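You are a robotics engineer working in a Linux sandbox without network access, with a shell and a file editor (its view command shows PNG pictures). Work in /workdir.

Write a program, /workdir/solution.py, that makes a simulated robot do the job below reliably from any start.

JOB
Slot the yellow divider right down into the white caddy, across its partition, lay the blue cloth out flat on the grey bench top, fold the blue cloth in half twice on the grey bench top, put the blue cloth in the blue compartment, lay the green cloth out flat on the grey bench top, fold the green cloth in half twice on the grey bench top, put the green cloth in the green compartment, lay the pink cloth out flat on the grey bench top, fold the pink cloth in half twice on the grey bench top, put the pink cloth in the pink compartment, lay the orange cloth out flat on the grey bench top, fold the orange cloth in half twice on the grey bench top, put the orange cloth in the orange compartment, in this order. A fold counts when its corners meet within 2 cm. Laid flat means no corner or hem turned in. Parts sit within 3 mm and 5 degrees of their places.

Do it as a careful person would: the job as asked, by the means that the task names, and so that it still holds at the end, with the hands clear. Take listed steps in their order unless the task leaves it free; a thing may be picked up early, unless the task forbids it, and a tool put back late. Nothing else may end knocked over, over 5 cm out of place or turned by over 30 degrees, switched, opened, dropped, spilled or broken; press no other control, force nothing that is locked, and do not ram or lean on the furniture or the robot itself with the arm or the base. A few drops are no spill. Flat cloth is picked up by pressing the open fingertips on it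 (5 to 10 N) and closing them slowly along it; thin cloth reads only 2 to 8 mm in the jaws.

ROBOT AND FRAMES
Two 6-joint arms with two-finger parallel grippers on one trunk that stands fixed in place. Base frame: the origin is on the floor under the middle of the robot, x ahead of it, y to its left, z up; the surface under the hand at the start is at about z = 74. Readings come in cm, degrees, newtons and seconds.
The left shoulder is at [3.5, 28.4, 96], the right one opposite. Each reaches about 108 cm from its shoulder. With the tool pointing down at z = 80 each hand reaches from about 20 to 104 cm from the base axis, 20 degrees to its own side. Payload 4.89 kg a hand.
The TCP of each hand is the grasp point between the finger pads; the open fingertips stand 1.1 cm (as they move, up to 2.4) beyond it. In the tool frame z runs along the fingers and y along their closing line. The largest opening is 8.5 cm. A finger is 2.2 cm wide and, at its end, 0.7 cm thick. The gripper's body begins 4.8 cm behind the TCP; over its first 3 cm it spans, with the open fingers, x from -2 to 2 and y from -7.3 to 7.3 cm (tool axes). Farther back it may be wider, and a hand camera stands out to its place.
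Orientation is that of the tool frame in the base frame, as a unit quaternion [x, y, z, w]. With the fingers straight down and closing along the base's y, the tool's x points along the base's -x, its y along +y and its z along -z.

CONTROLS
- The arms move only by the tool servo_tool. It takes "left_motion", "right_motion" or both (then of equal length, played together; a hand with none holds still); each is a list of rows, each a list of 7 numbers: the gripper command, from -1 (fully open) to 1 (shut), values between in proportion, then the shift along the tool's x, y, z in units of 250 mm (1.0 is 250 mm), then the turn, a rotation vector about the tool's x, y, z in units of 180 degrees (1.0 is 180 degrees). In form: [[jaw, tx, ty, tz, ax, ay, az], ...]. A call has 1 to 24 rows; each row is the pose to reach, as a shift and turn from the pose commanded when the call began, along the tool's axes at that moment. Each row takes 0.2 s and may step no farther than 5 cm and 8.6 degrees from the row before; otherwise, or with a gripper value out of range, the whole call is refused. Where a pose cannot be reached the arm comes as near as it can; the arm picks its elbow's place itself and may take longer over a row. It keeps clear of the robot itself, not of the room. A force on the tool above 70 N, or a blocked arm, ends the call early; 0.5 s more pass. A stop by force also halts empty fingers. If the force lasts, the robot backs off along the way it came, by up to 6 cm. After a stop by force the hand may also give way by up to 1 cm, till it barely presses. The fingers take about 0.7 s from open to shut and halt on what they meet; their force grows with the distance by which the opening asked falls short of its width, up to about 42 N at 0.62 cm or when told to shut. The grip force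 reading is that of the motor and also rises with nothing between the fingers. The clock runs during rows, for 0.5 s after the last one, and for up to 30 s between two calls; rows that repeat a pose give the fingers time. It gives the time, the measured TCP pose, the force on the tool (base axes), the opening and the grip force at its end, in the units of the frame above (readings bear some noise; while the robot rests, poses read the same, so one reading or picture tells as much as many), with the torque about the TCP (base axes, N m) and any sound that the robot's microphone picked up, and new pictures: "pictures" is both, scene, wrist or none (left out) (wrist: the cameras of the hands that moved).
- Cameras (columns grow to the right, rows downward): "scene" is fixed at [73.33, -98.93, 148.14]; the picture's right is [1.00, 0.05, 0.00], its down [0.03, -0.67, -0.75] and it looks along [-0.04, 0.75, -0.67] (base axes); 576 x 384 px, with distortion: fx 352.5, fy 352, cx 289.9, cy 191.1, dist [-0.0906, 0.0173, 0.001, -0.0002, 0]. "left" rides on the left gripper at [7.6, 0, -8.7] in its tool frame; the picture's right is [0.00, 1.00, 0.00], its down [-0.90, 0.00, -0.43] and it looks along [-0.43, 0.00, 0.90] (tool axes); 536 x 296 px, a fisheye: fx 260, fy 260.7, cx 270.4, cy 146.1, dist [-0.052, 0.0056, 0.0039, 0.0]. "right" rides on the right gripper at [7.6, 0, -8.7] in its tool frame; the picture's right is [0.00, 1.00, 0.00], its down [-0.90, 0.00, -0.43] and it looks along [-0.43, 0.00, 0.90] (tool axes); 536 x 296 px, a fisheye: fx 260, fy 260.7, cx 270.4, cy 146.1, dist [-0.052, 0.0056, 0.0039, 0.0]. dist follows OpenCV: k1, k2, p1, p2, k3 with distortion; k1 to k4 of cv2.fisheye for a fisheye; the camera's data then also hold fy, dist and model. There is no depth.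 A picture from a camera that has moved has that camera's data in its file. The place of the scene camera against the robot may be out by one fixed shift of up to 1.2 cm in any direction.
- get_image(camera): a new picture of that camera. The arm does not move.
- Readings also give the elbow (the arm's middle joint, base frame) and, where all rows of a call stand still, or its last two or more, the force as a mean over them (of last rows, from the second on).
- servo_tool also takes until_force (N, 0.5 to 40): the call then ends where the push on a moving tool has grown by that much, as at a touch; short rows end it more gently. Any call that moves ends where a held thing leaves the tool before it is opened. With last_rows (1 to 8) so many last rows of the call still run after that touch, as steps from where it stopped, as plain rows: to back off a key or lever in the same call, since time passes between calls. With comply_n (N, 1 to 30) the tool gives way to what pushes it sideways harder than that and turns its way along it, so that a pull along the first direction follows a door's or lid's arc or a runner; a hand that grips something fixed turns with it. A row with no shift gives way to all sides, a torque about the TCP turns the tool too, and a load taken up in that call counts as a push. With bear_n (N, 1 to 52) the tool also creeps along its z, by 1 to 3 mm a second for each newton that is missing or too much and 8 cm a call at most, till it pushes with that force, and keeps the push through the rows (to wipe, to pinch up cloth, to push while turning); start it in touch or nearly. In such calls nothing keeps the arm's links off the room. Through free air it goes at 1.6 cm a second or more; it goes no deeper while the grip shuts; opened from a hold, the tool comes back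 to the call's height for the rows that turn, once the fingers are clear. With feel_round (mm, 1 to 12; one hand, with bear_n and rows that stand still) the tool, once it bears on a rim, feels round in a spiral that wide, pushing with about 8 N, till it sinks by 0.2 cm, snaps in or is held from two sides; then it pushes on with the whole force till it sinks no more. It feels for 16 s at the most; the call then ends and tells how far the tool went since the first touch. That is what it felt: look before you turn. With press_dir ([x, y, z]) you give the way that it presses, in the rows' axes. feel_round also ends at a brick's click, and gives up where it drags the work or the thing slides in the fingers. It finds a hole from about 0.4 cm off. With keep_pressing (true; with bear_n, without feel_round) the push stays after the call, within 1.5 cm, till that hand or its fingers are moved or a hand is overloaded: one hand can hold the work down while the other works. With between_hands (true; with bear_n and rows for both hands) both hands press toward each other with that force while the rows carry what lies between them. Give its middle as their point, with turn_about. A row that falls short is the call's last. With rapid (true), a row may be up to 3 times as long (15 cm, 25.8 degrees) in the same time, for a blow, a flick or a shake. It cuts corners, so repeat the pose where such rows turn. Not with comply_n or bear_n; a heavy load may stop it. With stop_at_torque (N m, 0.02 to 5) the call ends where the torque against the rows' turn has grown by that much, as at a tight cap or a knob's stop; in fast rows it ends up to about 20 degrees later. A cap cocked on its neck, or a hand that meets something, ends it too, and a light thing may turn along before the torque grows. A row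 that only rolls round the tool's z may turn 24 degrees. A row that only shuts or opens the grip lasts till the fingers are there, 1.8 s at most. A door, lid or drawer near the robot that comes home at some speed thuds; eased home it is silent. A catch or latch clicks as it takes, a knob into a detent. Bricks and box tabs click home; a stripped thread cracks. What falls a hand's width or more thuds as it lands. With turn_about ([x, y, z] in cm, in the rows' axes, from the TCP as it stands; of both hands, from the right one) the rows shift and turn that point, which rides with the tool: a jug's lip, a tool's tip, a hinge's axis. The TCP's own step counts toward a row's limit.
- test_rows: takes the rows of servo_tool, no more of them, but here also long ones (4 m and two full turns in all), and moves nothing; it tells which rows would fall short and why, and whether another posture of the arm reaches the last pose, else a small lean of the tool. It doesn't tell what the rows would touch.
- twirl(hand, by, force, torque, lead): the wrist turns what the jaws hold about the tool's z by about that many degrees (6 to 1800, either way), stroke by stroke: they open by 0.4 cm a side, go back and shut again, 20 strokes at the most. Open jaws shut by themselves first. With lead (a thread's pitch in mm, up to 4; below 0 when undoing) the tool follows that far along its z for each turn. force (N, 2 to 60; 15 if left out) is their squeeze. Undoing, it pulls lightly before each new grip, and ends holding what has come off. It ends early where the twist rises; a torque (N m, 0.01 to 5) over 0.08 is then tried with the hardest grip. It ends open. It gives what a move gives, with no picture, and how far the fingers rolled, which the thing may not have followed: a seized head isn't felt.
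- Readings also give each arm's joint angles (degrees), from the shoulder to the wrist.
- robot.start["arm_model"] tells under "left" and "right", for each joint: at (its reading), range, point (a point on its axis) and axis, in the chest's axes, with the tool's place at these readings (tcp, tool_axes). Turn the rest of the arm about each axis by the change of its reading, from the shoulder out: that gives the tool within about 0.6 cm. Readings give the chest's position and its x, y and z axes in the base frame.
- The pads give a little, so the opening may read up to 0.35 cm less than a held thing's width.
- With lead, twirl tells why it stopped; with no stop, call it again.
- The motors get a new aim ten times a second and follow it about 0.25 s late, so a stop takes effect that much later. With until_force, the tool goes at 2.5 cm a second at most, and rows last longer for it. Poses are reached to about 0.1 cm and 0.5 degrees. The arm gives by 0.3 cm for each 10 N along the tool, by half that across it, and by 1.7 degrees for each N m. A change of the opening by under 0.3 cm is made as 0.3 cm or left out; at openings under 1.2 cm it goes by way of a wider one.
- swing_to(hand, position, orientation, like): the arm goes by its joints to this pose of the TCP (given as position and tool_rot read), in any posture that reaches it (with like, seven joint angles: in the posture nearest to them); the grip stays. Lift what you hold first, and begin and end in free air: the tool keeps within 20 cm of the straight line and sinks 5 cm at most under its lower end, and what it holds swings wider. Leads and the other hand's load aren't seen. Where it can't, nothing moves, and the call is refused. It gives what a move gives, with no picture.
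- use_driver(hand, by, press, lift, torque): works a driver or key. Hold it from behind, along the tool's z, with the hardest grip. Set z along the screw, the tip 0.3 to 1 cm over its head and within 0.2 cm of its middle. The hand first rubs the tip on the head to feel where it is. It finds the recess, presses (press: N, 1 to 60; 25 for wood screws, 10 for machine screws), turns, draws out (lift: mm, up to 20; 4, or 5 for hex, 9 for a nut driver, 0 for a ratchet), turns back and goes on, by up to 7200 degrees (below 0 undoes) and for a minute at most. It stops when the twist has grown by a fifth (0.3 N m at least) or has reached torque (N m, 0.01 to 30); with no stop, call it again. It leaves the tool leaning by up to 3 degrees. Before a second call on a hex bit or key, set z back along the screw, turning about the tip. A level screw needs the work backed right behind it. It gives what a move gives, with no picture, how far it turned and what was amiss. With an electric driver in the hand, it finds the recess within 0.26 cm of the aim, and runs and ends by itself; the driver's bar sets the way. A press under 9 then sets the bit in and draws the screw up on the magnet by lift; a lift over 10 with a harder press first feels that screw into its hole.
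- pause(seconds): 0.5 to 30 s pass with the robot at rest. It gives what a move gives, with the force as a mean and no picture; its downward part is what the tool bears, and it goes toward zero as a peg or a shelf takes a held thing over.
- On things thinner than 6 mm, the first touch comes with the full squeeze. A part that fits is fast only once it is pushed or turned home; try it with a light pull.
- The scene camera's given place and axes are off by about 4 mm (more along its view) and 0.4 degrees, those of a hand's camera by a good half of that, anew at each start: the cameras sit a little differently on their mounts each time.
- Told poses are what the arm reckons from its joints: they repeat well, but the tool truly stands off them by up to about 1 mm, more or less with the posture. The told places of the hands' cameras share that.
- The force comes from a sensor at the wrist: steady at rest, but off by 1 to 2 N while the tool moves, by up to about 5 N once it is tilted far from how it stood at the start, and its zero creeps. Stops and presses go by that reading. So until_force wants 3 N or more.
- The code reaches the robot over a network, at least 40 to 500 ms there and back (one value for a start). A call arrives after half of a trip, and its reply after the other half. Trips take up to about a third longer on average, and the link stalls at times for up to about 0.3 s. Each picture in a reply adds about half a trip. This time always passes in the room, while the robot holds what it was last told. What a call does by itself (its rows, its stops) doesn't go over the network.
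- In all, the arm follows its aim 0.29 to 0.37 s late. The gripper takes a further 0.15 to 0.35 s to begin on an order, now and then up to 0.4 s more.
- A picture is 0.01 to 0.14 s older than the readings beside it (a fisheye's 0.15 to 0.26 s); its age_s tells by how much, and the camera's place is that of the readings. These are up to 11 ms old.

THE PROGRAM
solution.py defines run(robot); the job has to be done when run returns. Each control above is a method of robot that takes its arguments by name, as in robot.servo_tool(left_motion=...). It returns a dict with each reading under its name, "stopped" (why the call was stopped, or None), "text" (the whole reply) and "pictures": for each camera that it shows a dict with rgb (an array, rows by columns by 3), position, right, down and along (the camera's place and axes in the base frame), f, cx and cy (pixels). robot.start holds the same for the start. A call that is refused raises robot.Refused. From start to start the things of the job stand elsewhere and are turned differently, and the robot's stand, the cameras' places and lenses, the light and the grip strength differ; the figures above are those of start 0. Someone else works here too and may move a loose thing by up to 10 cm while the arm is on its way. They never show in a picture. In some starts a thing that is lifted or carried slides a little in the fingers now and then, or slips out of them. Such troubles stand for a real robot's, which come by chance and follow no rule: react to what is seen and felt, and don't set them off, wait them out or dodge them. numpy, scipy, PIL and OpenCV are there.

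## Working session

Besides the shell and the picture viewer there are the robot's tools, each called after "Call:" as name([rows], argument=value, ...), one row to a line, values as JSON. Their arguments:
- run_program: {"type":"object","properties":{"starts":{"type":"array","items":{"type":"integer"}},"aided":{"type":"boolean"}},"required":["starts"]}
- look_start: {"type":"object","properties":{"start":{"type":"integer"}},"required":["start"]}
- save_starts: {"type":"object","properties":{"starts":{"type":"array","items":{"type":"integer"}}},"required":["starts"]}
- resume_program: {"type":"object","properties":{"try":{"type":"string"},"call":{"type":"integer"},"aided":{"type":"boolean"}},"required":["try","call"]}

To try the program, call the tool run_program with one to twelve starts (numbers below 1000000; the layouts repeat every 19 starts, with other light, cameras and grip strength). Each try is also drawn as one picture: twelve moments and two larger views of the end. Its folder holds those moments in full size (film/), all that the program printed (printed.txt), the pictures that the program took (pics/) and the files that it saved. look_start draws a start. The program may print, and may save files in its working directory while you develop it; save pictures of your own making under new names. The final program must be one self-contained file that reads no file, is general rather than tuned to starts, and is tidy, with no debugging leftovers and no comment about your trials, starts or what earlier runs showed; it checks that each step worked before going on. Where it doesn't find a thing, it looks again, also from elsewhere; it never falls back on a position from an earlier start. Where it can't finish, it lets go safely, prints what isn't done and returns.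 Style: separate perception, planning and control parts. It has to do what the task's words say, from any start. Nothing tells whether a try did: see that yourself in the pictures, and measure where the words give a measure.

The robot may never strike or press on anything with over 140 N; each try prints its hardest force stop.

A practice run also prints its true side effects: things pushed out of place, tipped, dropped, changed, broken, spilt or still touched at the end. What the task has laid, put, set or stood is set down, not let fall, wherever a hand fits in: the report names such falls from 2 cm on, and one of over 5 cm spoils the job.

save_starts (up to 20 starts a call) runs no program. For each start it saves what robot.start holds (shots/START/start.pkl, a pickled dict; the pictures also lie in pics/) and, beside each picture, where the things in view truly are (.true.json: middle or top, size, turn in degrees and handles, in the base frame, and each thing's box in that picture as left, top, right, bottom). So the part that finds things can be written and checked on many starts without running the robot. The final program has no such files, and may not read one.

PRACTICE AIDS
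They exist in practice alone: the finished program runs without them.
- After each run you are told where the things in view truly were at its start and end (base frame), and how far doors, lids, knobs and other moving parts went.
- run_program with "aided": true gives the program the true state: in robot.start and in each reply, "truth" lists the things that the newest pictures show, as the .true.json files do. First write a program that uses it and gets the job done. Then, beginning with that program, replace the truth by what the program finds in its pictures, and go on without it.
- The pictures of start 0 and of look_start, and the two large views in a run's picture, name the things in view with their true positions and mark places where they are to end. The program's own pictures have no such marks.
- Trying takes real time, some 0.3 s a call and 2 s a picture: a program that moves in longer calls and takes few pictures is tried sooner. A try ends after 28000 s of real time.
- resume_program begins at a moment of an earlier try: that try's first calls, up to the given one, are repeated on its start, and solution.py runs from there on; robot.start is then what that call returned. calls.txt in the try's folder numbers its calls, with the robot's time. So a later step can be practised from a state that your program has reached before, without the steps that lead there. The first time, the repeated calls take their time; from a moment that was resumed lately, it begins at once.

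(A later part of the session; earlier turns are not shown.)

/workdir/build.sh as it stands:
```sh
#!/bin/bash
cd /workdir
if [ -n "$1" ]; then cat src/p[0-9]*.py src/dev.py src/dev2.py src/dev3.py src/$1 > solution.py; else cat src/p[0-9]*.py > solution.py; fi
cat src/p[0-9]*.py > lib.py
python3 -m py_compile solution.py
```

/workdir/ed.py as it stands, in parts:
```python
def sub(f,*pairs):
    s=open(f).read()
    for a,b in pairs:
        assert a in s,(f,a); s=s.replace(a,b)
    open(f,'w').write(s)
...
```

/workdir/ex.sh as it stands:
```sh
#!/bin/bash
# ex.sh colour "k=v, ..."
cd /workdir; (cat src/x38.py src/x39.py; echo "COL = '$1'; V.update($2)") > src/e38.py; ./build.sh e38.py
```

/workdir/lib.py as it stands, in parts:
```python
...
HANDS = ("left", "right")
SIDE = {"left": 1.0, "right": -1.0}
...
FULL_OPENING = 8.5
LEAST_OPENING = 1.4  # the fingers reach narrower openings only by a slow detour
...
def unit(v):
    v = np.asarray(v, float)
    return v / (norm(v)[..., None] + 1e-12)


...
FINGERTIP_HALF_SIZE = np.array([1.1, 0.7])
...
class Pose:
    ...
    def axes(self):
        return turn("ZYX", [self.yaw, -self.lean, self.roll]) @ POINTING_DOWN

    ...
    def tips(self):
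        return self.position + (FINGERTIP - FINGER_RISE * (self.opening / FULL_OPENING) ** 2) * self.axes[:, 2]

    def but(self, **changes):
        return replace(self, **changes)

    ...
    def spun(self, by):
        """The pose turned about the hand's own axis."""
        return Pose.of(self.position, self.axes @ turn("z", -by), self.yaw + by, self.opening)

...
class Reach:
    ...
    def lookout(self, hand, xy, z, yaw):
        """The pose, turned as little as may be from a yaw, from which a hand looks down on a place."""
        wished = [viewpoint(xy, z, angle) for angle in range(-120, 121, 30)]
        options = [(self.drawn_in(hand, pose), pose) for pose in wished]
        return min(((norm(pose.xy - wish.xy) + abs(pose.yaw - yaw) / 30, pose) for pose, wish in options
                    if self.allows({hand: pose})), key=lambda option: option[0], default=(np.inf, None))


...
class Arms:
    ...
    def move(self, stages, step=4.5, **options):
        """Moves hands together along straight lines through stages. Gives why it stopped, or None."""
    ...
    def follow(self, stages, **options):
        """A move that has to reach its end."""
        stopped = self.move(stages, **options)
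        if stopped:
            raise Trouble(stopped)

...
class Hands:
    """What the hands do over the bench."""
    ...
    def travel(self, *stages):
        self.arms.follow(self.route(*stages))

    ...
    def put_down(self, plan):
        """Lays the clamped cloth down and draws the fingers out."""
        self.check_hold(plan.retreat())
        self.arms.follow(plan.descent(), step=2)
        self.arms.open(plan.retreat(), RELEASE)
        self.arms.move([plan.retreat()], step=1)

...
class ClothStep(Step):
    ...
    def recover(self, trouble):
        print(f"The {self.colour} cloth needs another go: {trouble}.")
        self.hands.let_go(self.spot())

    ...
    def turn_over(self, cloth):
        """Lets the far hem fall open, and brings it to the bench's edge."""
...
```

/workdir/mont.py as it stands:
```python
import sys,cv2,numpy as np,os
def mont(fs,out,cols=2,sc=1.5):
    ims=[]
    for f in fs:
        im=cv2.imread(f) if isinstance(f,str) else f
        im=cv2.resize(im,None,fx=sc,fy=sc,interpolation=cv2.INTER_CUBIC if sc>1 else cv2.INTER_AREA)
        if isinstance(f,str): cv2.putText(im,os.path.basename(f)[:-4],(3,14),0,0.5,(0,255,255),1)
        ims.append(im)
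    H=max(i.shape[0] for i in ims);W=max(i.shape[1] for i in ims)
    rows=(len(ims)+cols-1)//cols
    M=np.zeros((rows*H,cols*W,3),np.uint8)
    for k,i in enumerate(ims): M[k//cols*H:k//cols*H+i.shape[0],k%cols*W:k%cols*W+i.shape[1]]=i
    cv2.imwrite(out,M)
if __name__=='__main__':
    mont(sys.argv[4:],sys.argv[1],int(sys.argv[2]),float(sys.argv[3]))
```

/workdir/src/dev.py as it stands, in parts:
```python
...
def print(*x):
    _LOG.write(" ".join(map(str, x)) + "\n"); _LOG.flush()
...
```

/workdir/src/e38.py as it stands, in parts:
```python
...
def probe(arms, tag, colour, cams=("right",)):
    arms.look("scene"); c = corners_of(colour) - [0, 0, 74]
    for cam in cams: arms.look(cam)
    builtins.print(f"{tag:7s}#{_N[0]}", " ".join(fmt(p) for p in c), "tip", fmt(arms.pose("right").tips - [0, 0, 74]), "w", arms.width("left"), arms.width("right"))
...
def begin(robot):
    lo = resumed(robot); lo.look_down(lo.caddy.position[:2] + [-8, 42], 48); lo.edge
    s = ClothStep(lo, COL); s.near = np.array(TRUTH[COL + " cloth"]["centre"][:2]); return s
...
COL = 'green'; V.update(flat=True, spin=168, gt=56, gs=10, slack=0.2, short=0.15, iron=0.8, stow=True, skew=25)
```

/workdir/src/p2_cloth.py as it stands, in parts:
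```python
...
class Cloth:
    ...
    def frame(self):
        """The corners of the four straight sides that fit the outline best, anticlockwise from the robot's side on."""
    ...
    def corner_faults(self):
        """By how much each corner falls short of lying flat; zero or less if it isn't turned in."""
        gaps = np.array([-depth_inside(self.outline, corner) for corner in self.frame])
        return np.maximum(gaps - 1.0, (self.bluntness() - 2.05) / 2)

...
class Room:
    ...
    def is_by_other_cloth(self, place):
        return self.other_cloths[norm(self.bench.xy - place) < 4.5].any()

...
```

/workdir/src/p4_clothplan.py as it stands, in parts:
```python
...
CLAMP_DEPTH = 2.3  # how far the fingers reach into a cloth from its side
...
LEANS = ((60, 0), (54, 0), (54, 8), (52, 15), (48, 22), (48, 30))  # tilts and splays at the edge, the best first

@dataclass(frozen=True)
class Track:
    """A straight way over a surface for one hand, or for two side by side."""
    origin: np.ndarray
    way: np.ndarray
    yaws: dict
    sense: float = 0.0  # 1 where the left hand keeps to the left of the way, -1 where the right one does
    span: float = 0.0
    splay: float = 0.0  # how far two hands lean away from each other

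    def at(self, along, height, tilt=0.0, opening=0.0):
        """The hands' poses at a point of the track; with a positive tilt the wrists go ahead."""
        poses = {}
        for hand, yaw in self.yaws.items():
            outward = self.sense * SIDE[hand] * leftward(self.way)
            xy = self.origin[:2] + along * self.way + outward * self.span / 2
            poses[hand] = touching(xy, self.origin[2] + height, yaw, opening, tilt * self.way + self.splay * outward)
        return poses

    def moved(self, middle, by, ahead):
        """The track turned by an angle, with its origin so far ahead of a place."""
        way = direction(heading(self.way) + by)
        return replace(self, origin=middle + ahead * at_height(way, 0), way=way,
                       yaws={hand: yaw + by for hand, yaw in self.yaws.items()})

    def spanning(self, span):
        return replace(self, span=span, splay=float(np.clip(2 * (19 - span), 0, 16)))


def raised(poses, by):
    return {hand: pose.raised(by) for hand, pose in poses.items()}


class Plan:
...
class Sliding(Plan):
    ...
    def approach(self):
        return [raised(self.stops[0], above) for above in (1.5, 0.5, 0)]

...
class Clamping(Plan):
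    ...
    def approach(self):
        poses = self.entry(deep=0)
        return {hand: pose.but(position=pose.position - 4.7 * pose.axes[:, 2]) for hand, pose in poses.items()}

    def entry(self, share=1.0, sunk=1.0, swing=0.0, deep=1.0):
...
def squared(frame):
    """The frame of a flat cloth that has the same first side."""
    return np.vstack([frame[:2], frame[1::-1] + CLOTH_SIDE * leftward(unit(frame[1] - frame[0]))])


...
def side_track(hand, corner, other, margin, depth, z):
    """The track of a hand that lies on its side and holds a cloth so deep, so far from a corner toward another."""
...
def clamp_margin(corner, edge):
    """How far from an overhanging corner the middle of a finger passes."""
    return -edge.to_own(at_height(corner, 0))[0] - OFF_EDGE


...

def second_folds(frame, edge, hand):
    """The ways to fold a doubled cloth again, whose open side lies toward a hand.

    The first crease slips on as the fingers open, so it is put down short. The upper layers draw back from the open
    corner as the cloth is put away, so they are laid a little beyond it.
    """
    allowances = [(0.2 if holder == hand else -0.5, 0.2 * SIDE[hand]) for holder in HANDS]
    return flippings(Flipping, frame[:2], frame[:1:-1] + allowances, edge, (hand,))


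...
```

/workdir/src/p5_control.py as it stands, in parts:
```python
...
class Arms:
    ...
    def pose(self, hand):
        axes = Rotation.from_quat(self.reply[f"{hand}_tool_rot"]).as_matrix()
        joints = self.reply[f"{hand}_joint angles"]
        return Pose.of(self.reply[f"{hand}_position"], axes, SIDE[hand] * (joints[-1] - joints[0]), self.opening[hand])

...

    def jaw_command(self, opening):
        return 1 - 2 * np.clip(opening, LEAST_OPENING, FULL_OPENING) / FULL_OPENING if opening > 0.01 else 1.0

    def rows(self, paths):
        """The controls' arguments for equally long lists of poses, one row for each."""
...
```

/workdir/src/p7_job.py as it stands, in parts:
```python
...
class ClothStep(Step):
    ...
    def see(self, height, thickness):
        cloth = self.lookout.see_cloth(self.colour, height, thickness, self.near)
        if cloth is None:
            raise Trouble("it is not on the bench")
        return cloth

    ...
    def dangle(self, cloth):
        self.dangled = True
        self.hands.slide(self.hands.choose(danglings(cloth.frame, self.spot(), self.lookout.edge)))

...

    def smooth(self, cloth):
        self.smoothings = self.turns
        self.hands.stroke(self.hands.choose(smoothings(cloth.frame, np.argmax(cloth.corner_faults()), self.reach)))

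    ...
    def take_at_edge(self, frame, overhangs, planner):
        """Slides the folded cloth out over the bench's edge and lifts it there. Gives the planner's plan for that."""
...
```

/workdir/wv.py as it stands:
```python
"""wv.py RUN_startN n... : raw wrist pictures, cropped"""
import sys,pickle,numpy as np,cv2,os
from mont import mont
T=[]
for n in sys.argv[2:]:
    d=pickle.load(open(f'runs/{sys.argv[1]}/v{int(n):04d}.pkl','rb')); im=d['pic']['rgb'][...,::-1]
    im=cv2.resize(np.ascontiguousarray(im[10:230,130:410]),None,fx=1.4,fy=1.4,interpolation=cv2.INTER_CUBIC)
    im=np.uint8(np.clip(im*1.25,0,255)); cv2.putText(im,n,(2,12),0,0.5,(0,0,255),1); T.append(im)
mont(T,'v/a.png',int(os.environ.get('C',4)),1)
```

View /workdir/v/a.png

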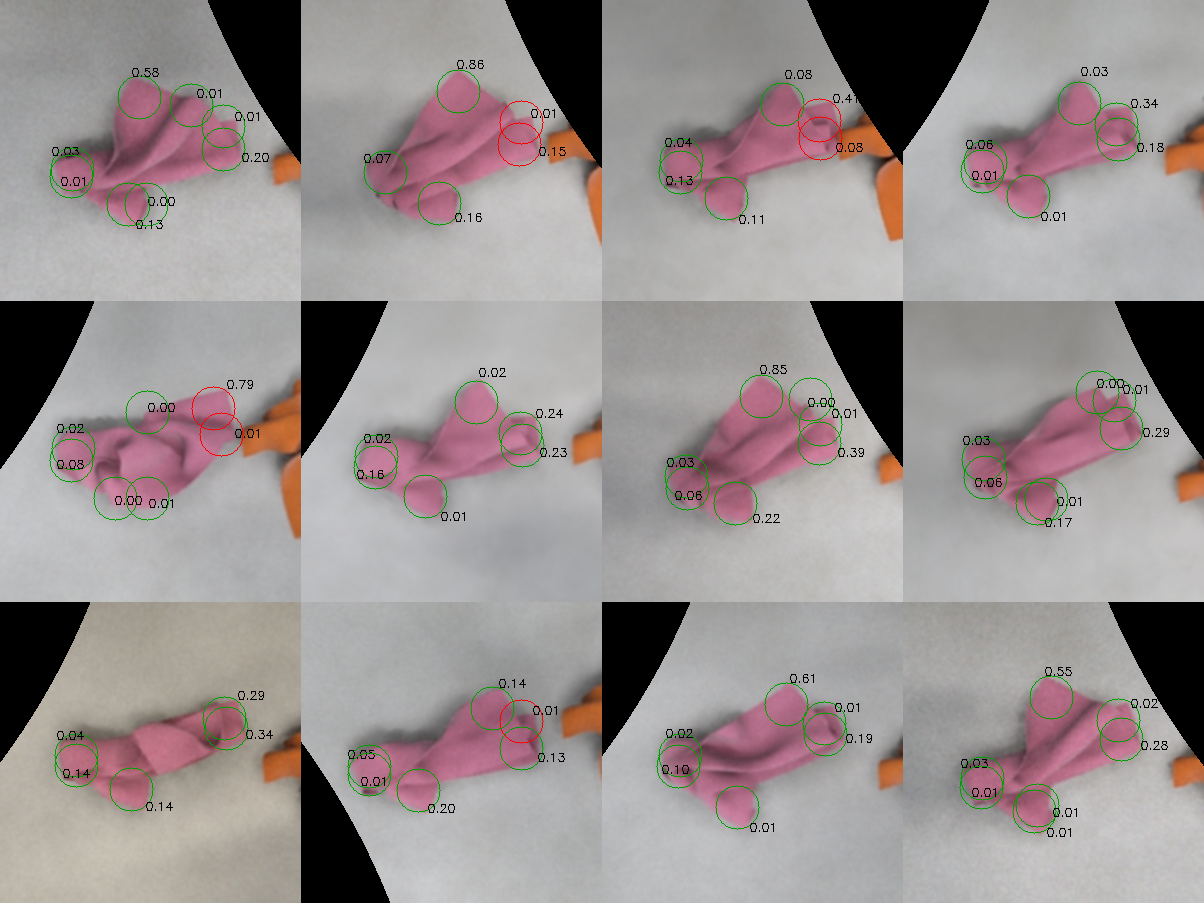

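```bash
cd /workdir && sed -i 's/norm(self.bench.xy - place) < 4.5/norm(self.bench.xy - place) < 5/' src/p2_cloth.py && mkdir -p old/src_062a && cp src/p*.py old/src_062a/ && cat src/x38.py | head -30; ls runs | tail -16; tail -n 12 runs/05[89]*287*/printed.txt | cut -c1-250
cat > /tmp/e.py <<'E'
from ed import sub
sub('src/p4_clothplan.py',
('''@dataclass(frozen=True)
class Stowing(Clamping):''','''@dataclass(frozen=True)
class Uncreasing(Clamping):
    """Lifts a creased corner by its very tip, and lets the cloth's weight bend it to either side."""
    corner: np.ndarray
    inward: np.ndarray  # the way of the cloth's diagonal
    spin: float

    OPENING, LEAST_HOLD, OVERHANGS = 6.2, 0.02, (2.05, 1.7)
    LOOSE = 0.45  # the opening in which the cloth still slides
    TIP = 0.9  # how far along the diagonal the fingers hold it

    def at_tip(self, lift=0.0, spun=0.0, opening=0.0):
        (hand, pose), = self.entry(0, 0, 0, 0).items()
        edge = FINGERTIP_HALF_SIZE[0] * pose.axes[:2, 0] * np.sign(pose.axes[:2, 0] @ self.inward)
        shift = self.corner + (self.TIP + lift) * self.inward - pose.tips[:2] - edge
        return {hand: pose.at(pose.xy + shift).raised(lift).but(opening=opening).spun(SIDE[hand] * spun * self.spin)}

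    def closing(self):
        return [*super().closing()[:-2], *[self.entry(self.LOOSE / self.OPENING, 0.05, 0, 0)] * 2,
                *(self.at_tip(opening=opening) for opening in (self.LOOSE, self.LOOSE, self.LOOSE, 0, 0))]

    def ascent(self):
        return [self.at_tip(lift, spun) for lift, spun in ((1, 0), (11, 0), (11, 0), (11, 0.33), (11, 0.67), (11, 1))]

    def descent(self):
        return self.ascent()[::-1]

    def retreat(self):
        return self.approach()


@dataclass(frozen=True)
class Stowing(Clamping):'''),
('''def second_folds(''','''def uncreasings(frame, edge, hand):
    k = HANDS.index(hand)
    track = side_track(hand, frame[k], frame[3 - k], clamp_margin(frame[k], edge), CLAMP_DEPTH, edge.position[2])
    for lean, spin in itertools.product(LEANS, (180, 165, 150)):
        yield Uncreasing([track], *lean, (hand,), frame[k], unit(frame[k + 2] - frame[k]), spin)


def second_folds('''))
sub('src/p5_control.py',
("""    def jaw_command(self, opening):
        return 1 - 2 * np.clip(opening, LEAST_OPENING, FULL_OPENING) / FULL_OPENING if opening > 0.01 else 1.0
""","""    def jaw_command(self, opening):
        if abs(opening - 0.45) < 1e-6: return 1 - 2 * opening / FULL_OPENING
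        return 1 - 2 * np.clip(opening, LEAST_OPENING, FULL_OPENING) / FULL_OPENING if opening > 0.01 else 1.0
"""))
sub('src/p7_job.py',
('''    def smooth(self, cloth):''','''    def uncrease(self, cloth):
        hand = HANDS[np.argmax(cloth.corner_faults()[:2])]
        self.hands.put_down(self.take_at_edge(squared(cloth.frame), Uncreasing.OVERHANGS,
                                              lambda frame: uncreasings(frame, self.lookout.edge, hand)))
        self.dangle(self.see(48, 0.15))

    def smooth(self, cloth):'''))
E
PYTHONPATH=.:$PYTHONPATH python3 /tmp/e.py; cat mock.py | head -80
```

```text
import builtins
def probe(arms, tag, colour, cams=("right",)):
    arms.look("scene"); c = corners_of(colour) - [0, 0, 74]
    for cam in cams: arms.look(cam)
    builtins.print(f"{tag:7s}#{_N[0]}", " ".join(fmt(p) for p in c), "tip", fmt(arms.pose("right").tips - [0, 0, 74]), "w", arms.width("left"), arms.width("right"))
def _clamp(self, plan):
    P = lambda t: probe(self.arms, t, COL)
    builtins.print(type(plan).__name__, plan.tilt, plan.splay, getattr(plan, "spin", ""))
    self.travel(plan.approach()); P("appr")
    self.arms.move([plan.entry()], step=0.5, until_force=8)
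    self.arms.follow(plan.closing()); P("shut")
    self.arms.follow(plan.ascent(), step=2.7)
    return True
def _put(self, plan):
    P = lambda t: probe(self.arms, t, COL)
    self.arms.follow(plan.descent(), step=2); P("down")
    self.arms.open(plan.retreat(), RELEASE)
    self.arms.move([plan.retreat()], step=1); P("out")
Hands.clamp, Hands.put_down = _clamp, _put
_f2 = Cloth.second_fold_error
def _e2(self, w):
    c = corners_of(COL); builtins.print(f"F2 #{_N[0]} E{_f2(self, w):.2f} st{self.stagger(w):.1f} r{self.rumple():.2f} MAX {norm(c[:, None, :2] - c[:, :2]).max():.2f}"); return -1
Cloth.second_fold_error = _e2
def stowing_error(*a):
    c = corners_of(COL); builtins.print(f"ST #{_N[0]} E{_se(*a):.2f} MAX {norm(c[:, None, :2] - c[:, :2]).max():.2f}"); return -1
def begin(robot):
    lo = resumed(robot); lo.look_down(lo.caddy.position[:2] + [-8, 42], 48); lo.edge
    s = ClothStep(lo, COL); s.near = np.array(TRUTH[COL + " cloth"]["centre"][:2]); return s
056_start288
057_start288
058_start288
059_start287
060_start249
060_start250
060_start251
060_start260
060_start264
060_start284
061_start291
061_start292
061_start293
061_start294
061_start295
061_start296
Flipping 60 0 168
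appr   #33 [35.6 -6.4 0.4] [61.1 -6.6 0.4] [61.2 -6.6 0.1] [36.6 -5.8 -1.1] tip [35.5 -7.2 1.7] w 6.11 6.2
shut   #37 [35.7 -6.4 1.5] [61.1 -6.6 0.4] [61.2 -6.6 0.1] [36.1 -6.4 1.3] tip [35.9 -4.4 0.3] w 0.25 0.25
down   #42 [60.9 -6.8 3.4] [61.1 -6.6 0.4] [61.2 -6.6 0.1] [61.0 -6.7 3.4] tip [60.9 -4.8 2.2] w 0.25 0.25
out    #46 [61.3 -7.6 0.6] [61.1 -6.6 0.4] [61.2 -6.6 0.1] [61.0 -6.8 1.8] tip [61.2 -9.3 3.5] w 2.45 2.36
F2 #49 E-0.28 st1.0 r0.10 MAX 1.02
Stowing 60 0 
appr   #65 [35.5 -6.2 0.2] [36.5 -5.8 0.1] [36.5 -6.0 -0.1] [36.1 -5.7 1.6] tip [35.6 -6.5 1.8] w 8.5 7.41
shut   #69 [35.6 -6.2 1.7] [36.7 -5.9 1.2] [36.9 -6.0 1.2] [36.0 -6.3 1.9] tip [35.9 -3.8 0.2] w 8.5 0.56
down   #75 [46.0 -54.5 5.3] [46.8 -54.5 4.4] [47.0 -54.7 4.4] [46.4 -54.6 5.2] tip [45.7 -52.7 3.1] w 8.5 0.4
out    #79 [44.6 -56.6 1.0] [45.3 -56.5 0.7] [45.2 -56.6 0.5] [45.3 -55.8 2.2] tip [43.7 -55.6 7.3] w 8.5 2.39
ST #81 E-0.87 MAX 1.06
"""Kinematic stand-in for the robot: runs solution.py to catch coding slips."""
import sys,os,pickle,copy,runpy,numpy as np,cv2
from scipy.spatial.transform import Rotation as R
S=int(sys.argv[1]); start=pickle.load(open(f'/workdir/shots/{S}/start.pkl','rb'))
OFF=np.array([(0,0),(0,5),(-5,0),(-15,0),(-10,0),(-5,0),(0,10),(5,0),(0,5),(-10,5),(0,0),(0,-5),(-10,0),(5,5),(5,5),(-5,0),(-10,5),(-10,-5),(5,-10)][S])
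os.makedirs('/tmp/mock',exist_ok=True); os.chdir('/tmp/mock'); sys.path.insert(0,'/workdir'); import solution as L
rng=np.random.default_rng(S)
COL=dict(blue=(70,105,185),green=(75,150,95),pink=(205,125,155),orange=(200,105,55),yellow=(200,150,30))
cad=np.array([64,-42])+OFF; W={'div':L.Placed(np.r_[cad+[0,21],77.2],0.)}
cl={c:L.rectangle(np.array(p)+OFF,a,19,11) for c,p,a in(('blue',(55,20),80),('green',(76,32),30),('pink',(86,10),70),('orange',(87,-11),100))}
def render(pic):
    v=L.View.__new__(L.View); v.data=pic; v.place(np.zeros(6)); im=np.full((pic['rgb'].shape[0]*3,pic['rgb'].shape[1]*3,3),60,np.uint8)
    def poly(P,c,hull=False):
        Q=np.vstack([np.linspace(a,b,40) for a,b in zip(P,np.roll(P,-1,0))]); cv2.fillPoly(im,[np.round((v.project(Q)*3+1)*8).astype(np.int32)],c,cv2.LINE_8,3)
    poly(L.at_height(L.rectangle(np.array([77.5,0])+OFF,0,70,140),74),(180,180,180))
    for c,m in L.LABELS.items():
        poly(L.at_height(L.rectangle(cad+m,0,13,13),74.45),COL[c]); poly(L.at_height(L.rectangle(cad+m,0,1.5,7),74.45),(200,200,200))
    poly(L.at_height(L.rectangle(cad+[0,21],0,22,5),74.5),(50,50,50))
    for c,P in cl.items(): poly(L.at_height(P,74.2),COL[c])
    if W.get('nick'): poly(L.at_height(np.array(W['nick'][1:]),74.2),(180,180,180))
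    B=W['div'].to_base(L.BOX_CORNERS*L.DIVIDER_SIZE)
    for f in((0,1,5,4),(2,3,7,6),(1,3,7,5)): poly(B[list(f)],COL['yellow'])
    return cv2.resize(im,None,fx=1/3,fy=1/3,interpolation=cv2.INTER_AREA)
class Robot:
    class Refused(Exception): pass
    def __init__(s):
        s.shut={}; s.r=dict(start); s.start=start; s.Rm={h:R.from_quat(start[h+'_tool_rot']).as_matrix() for h in L.HANDS}
        start['truth']=[dict(name='white cloth caddy',centre=[*cad,76],yaw=0)]
        for p in start['pictures'].values(): p['rgb']=render(p)
    def servo_tool(s,**k):
        r=dict(s.r); r['stopped']=None; r['pictures']={}; n=set()
        for h in L.HANDS:
            if h+'_motion' not in k: continue
            rows=np.array(k[h+'_motion']); n.add(len(rows)); assert 1<=len(rows)<=24 and len(n)==1 and abs(rows[:,0]).max()<=1
            p0,R0=np.array(r[h+'_position']),s.Rm[h]; pp,Rp=p0,R0; j=list(r[h+'_joint angles'])
            for row in rows:
                p=p0+R0@row[1:4]*25; Rn=R0@R.from_rotvec(row[4:]*np.pi).as_matrix(); rv=R.from_matrix(Rp.T@Rn).as_rotvec(degrees=True)
                assert np.linalg.norm(p-pp)<=5 and (np.linalg.norm(rv)<=8.6 or np.linalg.norm(rv[:2])<1e-3 and abs(rv[2])<24),(p-pp,rv)
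                assert not(row[0]<1 and s.shut.get(h) and p[2]>83 and 'force' not in str(s.r.get('stopped')) and s.shut[h]=='pinch'),'opened in the air'
                s.shut[h]=row[0]==1 and ('pinch' if 'bear_n' in k and rows[0,0]<1 else s.shut.get(h) or 1)
                j[-1]+=L.SIDE[h]*L.wrap(L.heading(Rn[:,0])-L.heading(Rp[:,0])); pp,Rp=p,Rn
            s.Rm[h]=Rp; r[h+'_position']=pp.round(2).tolist(); r[h+'_tool_rot']=R.from_matrix(Rp).as_quat().tolist(); r[h+'_joint angles']=j
            r[h+'_gripper_width']=max((1-rows[-1,0])*4.25,0.1 if len(sys.argv)>2 and rows[0,0]<0 and len(rows)==12 and 'bear_n' not in k and rng.random()<0.3 else 0.6)
        r['clock']=round(r['clock']+0.2*len(rows)+0.9,1)
        if k.get('until_force') in (4,8.5): r['right_position'][2]+=1; r['stopped']='force'
        if k.get('until_force')==3 and len(k)==3: r['stopped']='force'
        s.r=r; return r
    def test_rows(s,**k): assert all(len(v)<=24 for v in k.values()); return dict(text='ok',stopped=None)
    def pause(s,seconds): return s.r
    def get_image(s,camera):
        p=dict(start['pictures'][camera])
        if camera!='scene':
            M=s.Rm[camera]; p.update(position=s.r[camera+'_position']+M@[7.6,0,-8.7],right=M@[0,1,0],down=M@[-.903,0,-.43],along=M@[-.43,0,.903])
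        p['rgb']=render(p); return dict(pictures={camera:p},truth=[dict(name=c+' cloth',centre=[*P.mean(0),74.2],own_corners=L.at_height(P,74.1).round(1).tolist(),lies_open=1,top_z=75) for c,P in cl.items()])
def hook(name,f):
    o=getattr(L.Hands,name)
    def w(self,*a,**k): r=o(self,*a,**k); f(*a); return r
    setattr(L.Hands,name,w)
BAD=0.25*(len(sys.argv)>2)
def put(p,back,l,w,c=None):
    t=p.track; m=np.mean([g.xy for g in p.grips.values()],0); c=max(cl,key=lambda c:L.depth_inside(cl[c],m))
    cl[c]=L.rectangle(t.origin[:2]-back*t.way,L.heading(t.way),l,w); W['c']=c
    if BAD and c=='green' and 'p' not in W: W['p']=1; cl['pink']=L.rectangle(np.array([66,-3])+OFF,20,22,12)
def laid(p,*a):
    if p.free<12: put(p,p.free-5.7,12.7+3*(rng.random()<BAD),25.3)
    else: put(p,p.free-12.7,*([rng.choice([25.3,22.7]),25.3] if len(p.grips)==2 else [24,14]))
hook('lay',laid)
_ch=L.Hands.choose
def choose(self,plans): W['plan']=p=_ch(self,plans); return p
L.Hands.choose=choose
_op=L.Arms.open
def opened(self,hands,o):
    _op(self,hands,o); p=W.get('plan')
    if isinstance(p,L.Turning): cl[W['c']]=L.rectangle(np.mean([g.origin for g in p.goals],0)-[11.7,0,0],0,25.3-2*(rng.random()<0.3),25.3)
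    if isinstance(p,L.Turning) and rng.random()<0.6: P=np.roll(cl[W['c']],rng.integers(4),0); W['nick']=(W['c'],P[0],P[0]+(P[1]-P[0])*0.11,P[0]+(P[3]-P[0])*0.11)
    if type(p) is L.Flipping: cl[W['c']]=L.rectangle(np.mean([g.origin for g in p.goals],0)-[5.1,0,0],0,12.7+3*(rng.random()<BAD),np.ptp(cl[W['c']][:,1]))
    if isinstance(p,L.Stowing): cl[W['c']]=L.rectangle(cad+L.LABELS[W['c']],0,12.7+4*(rng.random()<BAD),12.7)
L.Arms.open=opened
hook('slot',lambda *a:W.update(div=L.Placed(np.r_[cad,77.0],0.)))
def stroked(t,*a):
```

```bash
cd /workdir && cat > src/x39.py <<'E'
V = dict(tip=0.9, n=1)
def _clamp(self, plan):
    (h,) = plan.tracks[0].yaws
    P = lambda t: probe(self.arms, t, COL, (h,))
    builtins.print(type(plan).__name__, h, plan.tilt, plan.splay, getattr(plan, "spin", ""), getattr(plan, "corner", ""))
    self.travel(plan.approach()); P("appr")
    self.arms.move([plan.entry()], step=0.5, until_force=8)
    if isinstance(plan, Uncreasing):
        self.arms.follow(plan.closing()[:-5]); P("loose"); self.arms.opening[h] = 0.45
        self.arms.follow(plan.closing()[-5:]); P("shut")
        self.arms.follow(plan.ascent()[:3], step=2.7); P("up")
        self.arms.follow(plan.ascent()[3:], step=2.7); P("spun")
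    else:
        self.arms.follow(plan.closing()); self.arms.follow(plan.ascent(), step=2.7)
    return True
Hands.clamp = _clamp
def run(robot):
    s = begin(robot); Uncreasing.TIP = V["tip"]
    def look():
        c = s.see(48, 0.15); probe(s.arms, "flat", COL, ()); builtins.print(c.corner_faults().round(2)); return c
    c = look()
    if np.argmax(c.corner_faults()) > 1:
        s.turn_over(c); c = look()
    for i in range(V["n"]):
        try: s.uncrease(c)
        except Trouble as t: s.recover(t)
        c = look()
E
./ex.sh green "n=1"
```

```text
(no output)
```

Call:
resume_program(try="053_start287", call=206, aided=true)

```text
start 287: the program crashed; ended at 617 s after 47 calls; force stops 0; side effects: none; picture: runs/062_start287/film.png
truly, at the start (base frame, cm): yellow divider middle [59.0, -21.0, 77.2], turned -90.0 degrees; blue cloth middle [49.8, 20.2, 75.8], its own corners [[54.8, 21.9, 74.1], [47.1, 24.3, 74.1], [40.1, 11.2, 74.3], [60.0, 14.9, 74.1]], 36% lying open; grey bench top top [65.0, -12.7, 74.0], turned -90.0 degrees; blue compartment top [50.6, -33.6, 74.4], turned -90.0 degrees; green cloth middle [69.5, 30.8, 75.8], its own corners [[71.9, 30.5, 74.1], [69.9, 24.2, 74.3], [74.8, 31.1, 78.0], [73.6, 40.7, 74.1]], 22% lying open; green compartment top [50.6, -50.4, 74.4], turned -90.0 degrees; pink cloth middle [82.7, 11.2, 75.4], its own corners [[78.9, 18.0, 74.1], [79.5, 10.2, 74.1], [89.2, -0.3, 74.1], [80.2, 9.1, 75.0]], 22% lying open; pink compartment top [67.4, -33.6, 74.4], turned -90.0 degrees; orange cloth middle [81.2, -12.5, 75.5], its own corners [[79.2, -3.5, 74.1], [85.4, -11.4, 74.1], [86.0, -22.7, 74.5], [69.4, -9.6, 74.1]], 38% lying open; orange compartment top [67.4, -50.4, 74.4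], turned -90.0 degrees; divider stand middle [59.0, -21.0, 75.1], turned -90.0 degrees; white cloth caddy middle [59.0, -42.0, 76.0], turned -90.0 degrees
truly, at the end (base frame, cm): yellow divider middle [59.1, -41.8, 77.0], turned -90.0 degrees; blue cloth middle [50.7, -33.4, 75.1], its own corners [[56.1, -26.7, 75.1], [55.5, -26.5, 74.9], [55.6, -26.1, 74.5], [56.3, -27.4, 75.2]], 26% lying open; grey bench top top [65.0, -12.7, 74.0], turned -90.0 degrees; blue compartment top [50.7, -33.4, 74.4], turned -90.0 degrees; green cloth middle [48.0, 3.9, 74.0], its own corners [[60.8, 16.6, 74.4], [60.7, -8.9, 74.1], [35.7, -8.9, 72.2], [37.0, 16.1, 72.3]], 98% lying open; green compartment top [50.6, -50.2, 74.4], turned -90.0 degrees; pink cloth middle [82.7, 11.2, 75.4], its own corners [[78.8, 17.9, 74.1], [79.7, 10.3, 74.1], [89.2, -0.3, 74.1], [80.3, 9.2, 75.1]], 22% lying open; pink compartment top [67.5, -33.4, 74.4], turned -90.0 degrees; orange cloth middle [81.2, -12.5, 75.5], its own corners [[79.2, -3.4, 74.1], [85.4, -11.4, 74.1], [86.0, -22.7, 74.5], [69.5, -9.6, 74.1]], 38% lying open; orange compartment top [67.4, -50.2, 74.4], turned -90.0 degrees; divider stand middle [59.0, -20.8, 75.1], turned -90.0 degrees
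flat   #8 [40.7 18.7 0.1] [40.8 -7.0 0.2] [66.5 -7.0 0.1] [65.6 17.8 1.5] tip [51.1 1.6 36.5] w 8.5 8.5
[-0.47 -0.39 -0.4   0.16]
Turning left 54 8 168 
appr   #17 [35.6 16.3 -0.4] [35.6 -9.4 -0.9] [61.2 -9.6 0.1] [60.3 15.2 1.5] tip [35.7 -9.5 1.6] w 6.11 6.11
down   #24 [65.8 15.4 3.2] [65.8 -8.6 4.0] [40.6 -9.9 0.1] [40.7 15.5 0.1] tip [65.3 -6.3 2.4] w 0.15 0.19
out    #28 [66.1 15.9 0.5] [66.4 -9.4 0.1] [40.6 -9.9 0.1] [40.7 15.5 0.1] tip [65.7 -10.9 3.9] w 2.36 2.39
flat   #32 [66.1 15.9 0.5] [66.4 -9.4 0.1] [40.6 -9.9 0.1] [40.7 15.5 0.1] tip [50.7 -0.4 36.6] w 8.49 8.5
[ 0.05 -0.38 -0.37 -0.3 ]
Traceback (most recent call last):
  File "solution.py", line 2279, in run
    try: s.uncrease(c)
         ~~~~~~~~~~^^^
  File "solution.py", line 2005, in uncrease
    self.hands.put_down(self.take_at_edge(squared(cloth.frame), Uncreasing.OVERHANGS,
                        ~~~~~~~~~~~~~~~~~^^^^^^^^^^^^^^^^^^^^^^^^^^^^^^^^^^^^^^^^^^^^
  File "solution.py", line 2070, in take_at_edge
    plan = self.hands.choose(planner(frame))
  File "solution.py", line 2171, in wrapped
    finally: f(self, r, *a)
             ~^^^^^^^^^^^^^
  File "solution.py", line 2185, in _chosen
    elif isinstance(p, Clamping): print("PLAN", _LOOK[0], repr(f(p.closing()[-1])), "|", f"clamp{'T' * isinstance(p, Turning)}{p.tilt}/{p.splay} y{p.tracks[-1].origin[1] + 4:.0f}", p.spin if isinstance(p, Flipping) else f"to{heading(p.goal.way):.0f}")
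                                                                                                                                                                                                                                         ^^^^^^
AttributeError: 'Uncreasing' object has no attribute 'goal'
```

```bash
cd /workdir; cat runs/062*/printed.txt | cut -c1-200
```

```text
flat   #8 [40.7 18.7 0.1] [40.8 -7.0 0.2] [66.5 -7.0 0.1] [65.6 17.8 1.5] tip [51.1 1.6 36.5] w 8.5 8.5
[-0.47 -0.39 -0.4   0.16]
Turning left 54 8 168 
appr   #17 [35.6 16.3 -0.4] [35.6 -9.4 -0.9] [61.2 -9.6 0.1] [60.3 15.2 1.5] tip [35.7 -9.5 1.6] w 6.11 6.11
down   #24 [65.8 15.4 3.2] [65.8 -8.6 4.0] [40.6 -9.9 0.1] [40.7 15.5 0.1] tip [65.3 -6.3 2.4] w 0.15 0.19
out    #28 [66.1 15.9 0.5] [66.4 -9.4 0.1] [40.6 -9.9 0.1] [40.7 15.5 0.1] tip [65.7 -10.9 3.9] w 2.36 2.39
flat   #32 [66.1 15.9 0.5] [66.4 -9.4 0.1] [40.6 -9.9 0.1] [40.7 15.5 0.1] tip [50.7 -0.4 36.6] w 8.49 8.5
[ 0.05 -0.38 -0.37 -0.3 ]
Traceback (most recent call last):
  File "solution.py", line 2279, in run
    try: s.uncrease(c)
         ~~~~~~~~~~^^^
  File "solution.py", line 2005, in uncrease
    self.hands.put_down(self.take_at_edge(squared(cloth.frame), Uncreasing.OVERHANGS,
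                        ~~~~~~~~~~~~~~~~~^^^^^^^^^^^^^^^^^^^^^^^^^^^^^^^^^^^^^^^^^^^^
  File "solution.py", line 2070, in take_at_edge
    plan = self.hands.choose(planner(frame))
  File "solution.py", line 2171, in wrapped
    finally: f(self, r, *a)
             ~^^^^^^^^^^^^^
  File "solution.py", line 2185, in _chosen
    elif isinstance(p, Clamping): print("PLAN", _LOOK[0], repr(f(p.closing()[-1])), "|", f"clamp{'T' * isinstance(p, Turning)}{p.tilt}/{p.splay} y{p.tracks[-1].origin[1] + 4:.0f}", p.spin if isinstanc
                                                                                                                                                                                                        
AttributeError: 'Uncreasing' object has no attribute 'goal'
```

```bash
cd /workdir && sed -i 's/p.spin if isinstance(p, Flipping) else/p.spin if hasattr(p, "spin") else/' src/dev*.py && ./ex.sh green "n=1" && grep -c 'hasattr(p, "spin")' solution.py; grep -n "put_down\|Clamping\|\"clamp\"" src/dev*.py | cut -c1-220
```

```text
1
src/dev2.py:24:    elif isinstance(p, Clamping): print("PLAN", _LOOK[0], repr(f(p.closing()[-1])), "|", f"clamp{'T' * isinstance(p, Turning)}{p.tilt}/{p.splay} y{p.tracks[-1].origin[1] + 4:.0f}", p.spin if hasattr(p, "sp
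src/dev2.py:28:_after(Hands, "clamp", lambda self, r, c, *a: print("W", [self.arms.width(h) for h in c.approach()]))
```

Call:
resume_program(try="053_start287", call=206, aided=true)

```text
start 287: the program ran to its end; ended at 687 s after 84 calls; force stops 0; side effects: none; picture: runs/063_start287/film.png
truly, at the start (base frame, cm): yellow divider middle [59.0, -21.0, 77.2], turned -90.0 degrees; blue cloth middle [49.8, 20.2, 75.8], its own corners [[54.8, 21.9, 74.1], [47.1, 24.3, 74.1], [40.1, 11.2, 74.3], [60.0, 14.9, 74.1]], 36% lying open; grey bench top top [65.0, -12.7, 74.0], turned -90.0 degrees; blue compartment top [50.6, -33.6, 74.4], turned -90.0 degrees; green cloth middle [69.5, 30.8, 75.8], its own corners [[71.9, 30.5, 74.1], [69.9, 24.2, 74.3], [74.8, 31.1, 78.0], [73.6, 40.7, 74.1]], 22% lying open; green compartment top [50.6, -50.4, 74.4], turned -90.0 degrees; pink cloth middle [82.7, 11.2, 75.4], its own corners [[78.9, 18.0, 74.1], [79.5, 10.2, 74.1], [89.2, -0.3, 74.1], [80.2, 9.1, 75.0]], 22% lying open; pink compartment top [67.4, -33.6, 74.4], turned -90.0 degrees; orange cloth middle [81.2, -12.5, 75.5], its own corners [[79.2, -3.5, 74.1], [85.4, -11.4, 74.1], [86.0, -22.7, 74.5], [69.4, -9.6, 74.1]], 38% lying open; orange compartment top [67.4, -50.4, 74.4], turned -90.0 degrees; divider stand middle [59.0, -21.0, 75.1], turned -90.0 degrees; white cloth caddy middle [59.0, -42.0, 76.0], turned -90.0 degrees
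truly, at the end (base frame, cm): yellow divider middle [59.1, -41.8, 77.0], turned -90.0 degrees; blue cloth middle [50.7, -33.4, 75.1], its own corners [[56.1, -26.7, 75.1], [55.5, -26.5, 74.9], [55.6, -26.1, 74.5], [56.3, -27.4, 75.2]], 26% lying open; grey bench top top [65.0, -12.7, 74.0], turned -90.0 degrees; blue compartment top [50.7, -33.4, 74.4], turned -90.0 degrees; green cloth middle [51.2, 0.1, 74.1], its own corners [[64.1, 12.7, 74.4], [63.8, -12.8, 74.1], [38.2, -12.7, 74.1], [39.1, 12.6, 74.1]], 100% lying open; green compartment top [50.6, -50.2, 74.4], turned -90.0 degrees; pink cloth middle [82.7, 11.2, 75.4], its own corners [[78.8, 17.9, 74.1], [79.7, 10.3, 74.1], [89.2, -0.3, 74.1], [80.3, 9.2, 75.1]], 22% lying open; pink compartment top [67.5, -33.4, 74.4], turned -90.0 degrees; orange cloth middle [81.2, -12.5, 75.5], its own corners [[79.2, -3.4, 74.1], [85.4, -11.4, 74.1], [86.0, -22.7, 74.5], [69.5, -9.6, 74.1]], 38% lying open; orange compartment top [67.4, -50.2, 74.4], turned -90.0 degrees
flat   #8 [40.7 18.7 0.1] [40.8 -7.0 0.2] [66.5 -7.0 0.1] [65.6 17.8 1.5] tip [51.0 1.6 36.5] w 8.5 8.5
[-0.36 -0.45 -0.39  0.17]
Turning left 54 8 168 
appr   #17 [35.6 16.3 -0.4] [35.7 -9.3 -0.8] [61.1 -9.5 0.1] [60.3 15.3 1.5] tip [35.7 -9.6 1.6] w 6.11 6.2
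down   #24 [65.6 15.9 3.5] [65.7 -8.5 3.9] [40.6 -9.4 0.1] [40.7 15.9 0.1] tip [65.2 -6.4 2.5] w 0.19 0.15
out    #28 [66.0 16.4 0.4] [66.3 -9.0 0.1] [40.6 -9.4 0.1] [40.7 15.9 0.1] tip [65.7 -10.8 3.8] w 2.39 2.36
flat   #32 [66.0 16.4 0.4] [66.3 -9.0 0.1] [40.6 -9.4 0.1] [40.7 15.9 0.1] tip [50.7 -0.4 36.6] w 8.5 8.49
[ 0.07 -0.39 -0.38 -0.46]
Uncreasing left 54 8 150 [35.41 16.74]
appr   #53 [60.6 16.7 0.4] [60.6 -8.8 0.1] [35.9 -8.8 -2.0] [37.4 16.0 -2.0] tip [46.0 -50.0 28.9] w 6.08 8.31
loose  #57 [60.6 16.7 0.4] [60.6 -8.8 0.1] [35.8 -8.8 -1.9] [36.7 15.4 0.8] tip [46.0 -50.0 28.9] w 0.4 8.31
shut   #60 [60.2 17.1 0.4] [59.3 -8.4 0.1] [35.8 -7.5 -3.5] [35.8 16.9 0.7] tip [46.0 -50.0 28.8] w 0.19 8.31
up     #63 [60.2 17.1 0.4] [59.3 -8.4 0.1] [33.9 -7.4 -1.5] [43.6 9.1 11.7] tip [46.0 -50.0 28.9] w 0.19 8.31
spun   #67 [59.2 17.3 0.6] [59.3 -8.3 0.1] [34.0 -7.7 -1.7] [41.9 9.0 11.8] tip [46.0 -50.0 28.9] w 0.19 8.31
down   #71 [59.8 17.2 0.4] [59.3 -8.3 0.1] [35.8 -7.6 -3.4] [36.6 16.2 1.7] tip [46.0 -50.0 28.9] w 0.19 8.31
out    #75 [59.8 17.2 0.4] [59.3 -8.3 0.1] [36.2 -7.6 -3.6] [36.8 17.0 -1.5] tip [46.0 -50.0 28.9] w 6.2 8.31
flat   #84 [64.1 12.7 0.4] [63.8 -12.8 0.1] [38.2 -12.7 0.1] [39.1 12.6 0.1] tip [48.2 8.9 36.4] w 8.4 8.31
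[ 0.17 -0.37 -0.37 -0.38]
```

```bash
cd /workdir; sed -n 80,120p mock.py
```

```text
def stroked(t,*a):
    W['nick']=None
    if len(t.stops)<4:
        a,b=(np.mean([p.xy for p in s.values()],0) for s in (t.stops[0],t.stops[-1])); h=min(t.stops[0])
        cl[W['c']]=(cl[W['c']]-a)@L.turn('z',t.stops[-1][h].yaw-t.stops[0][h].yaw)[:2,:2].T+b
        if len(t.stops)==3 and len(t.stops[0])==2 and rng.random()<0.4: cl[W['c']]=L.rectangle(b-[6.9,0],0,25.3,25.3)
    elif 'c' in W and 540<abs(L.area(cl[W['c']])) and rng.random()<0.5: cl[W['c']]=L.rectangle(cl[W['c']].mean(0),0,25.3,25.3)
hook('slide',stroked)
rb=Robot(); L.run(rb); print('clock',rb.r['clock'])
```

```bash
cd /workdir && ls runs/063_start287/v*.pkl | tr '\n' ' ' | sed 's/runs.063_start287.//g'; python3 wv.py 063_start287 53 57 60 63 67
```

```text
v0001.pkl v0003.pkl v0005.pkl v0007.pkl v0008.pkl v0016.pkl v0017.pkl v0023.pkl v0024.pkl v0027.pkl v0028.pkl v0031.pkl v0032.pkl v0039.pkl v0041.pkl v0046.pkl v0048.pkl v0052.pkl v0053.pkl v0056.pkl v0057.pkl v0059.pkl v0060.pkl v0062.pkl v0063.pkl v0066.pkl v0067.pkl v0070.pkl v0071.pkl v0074.pkl v0075.pkl v0077.pkl v0083.pkl v0084.pkl 
```

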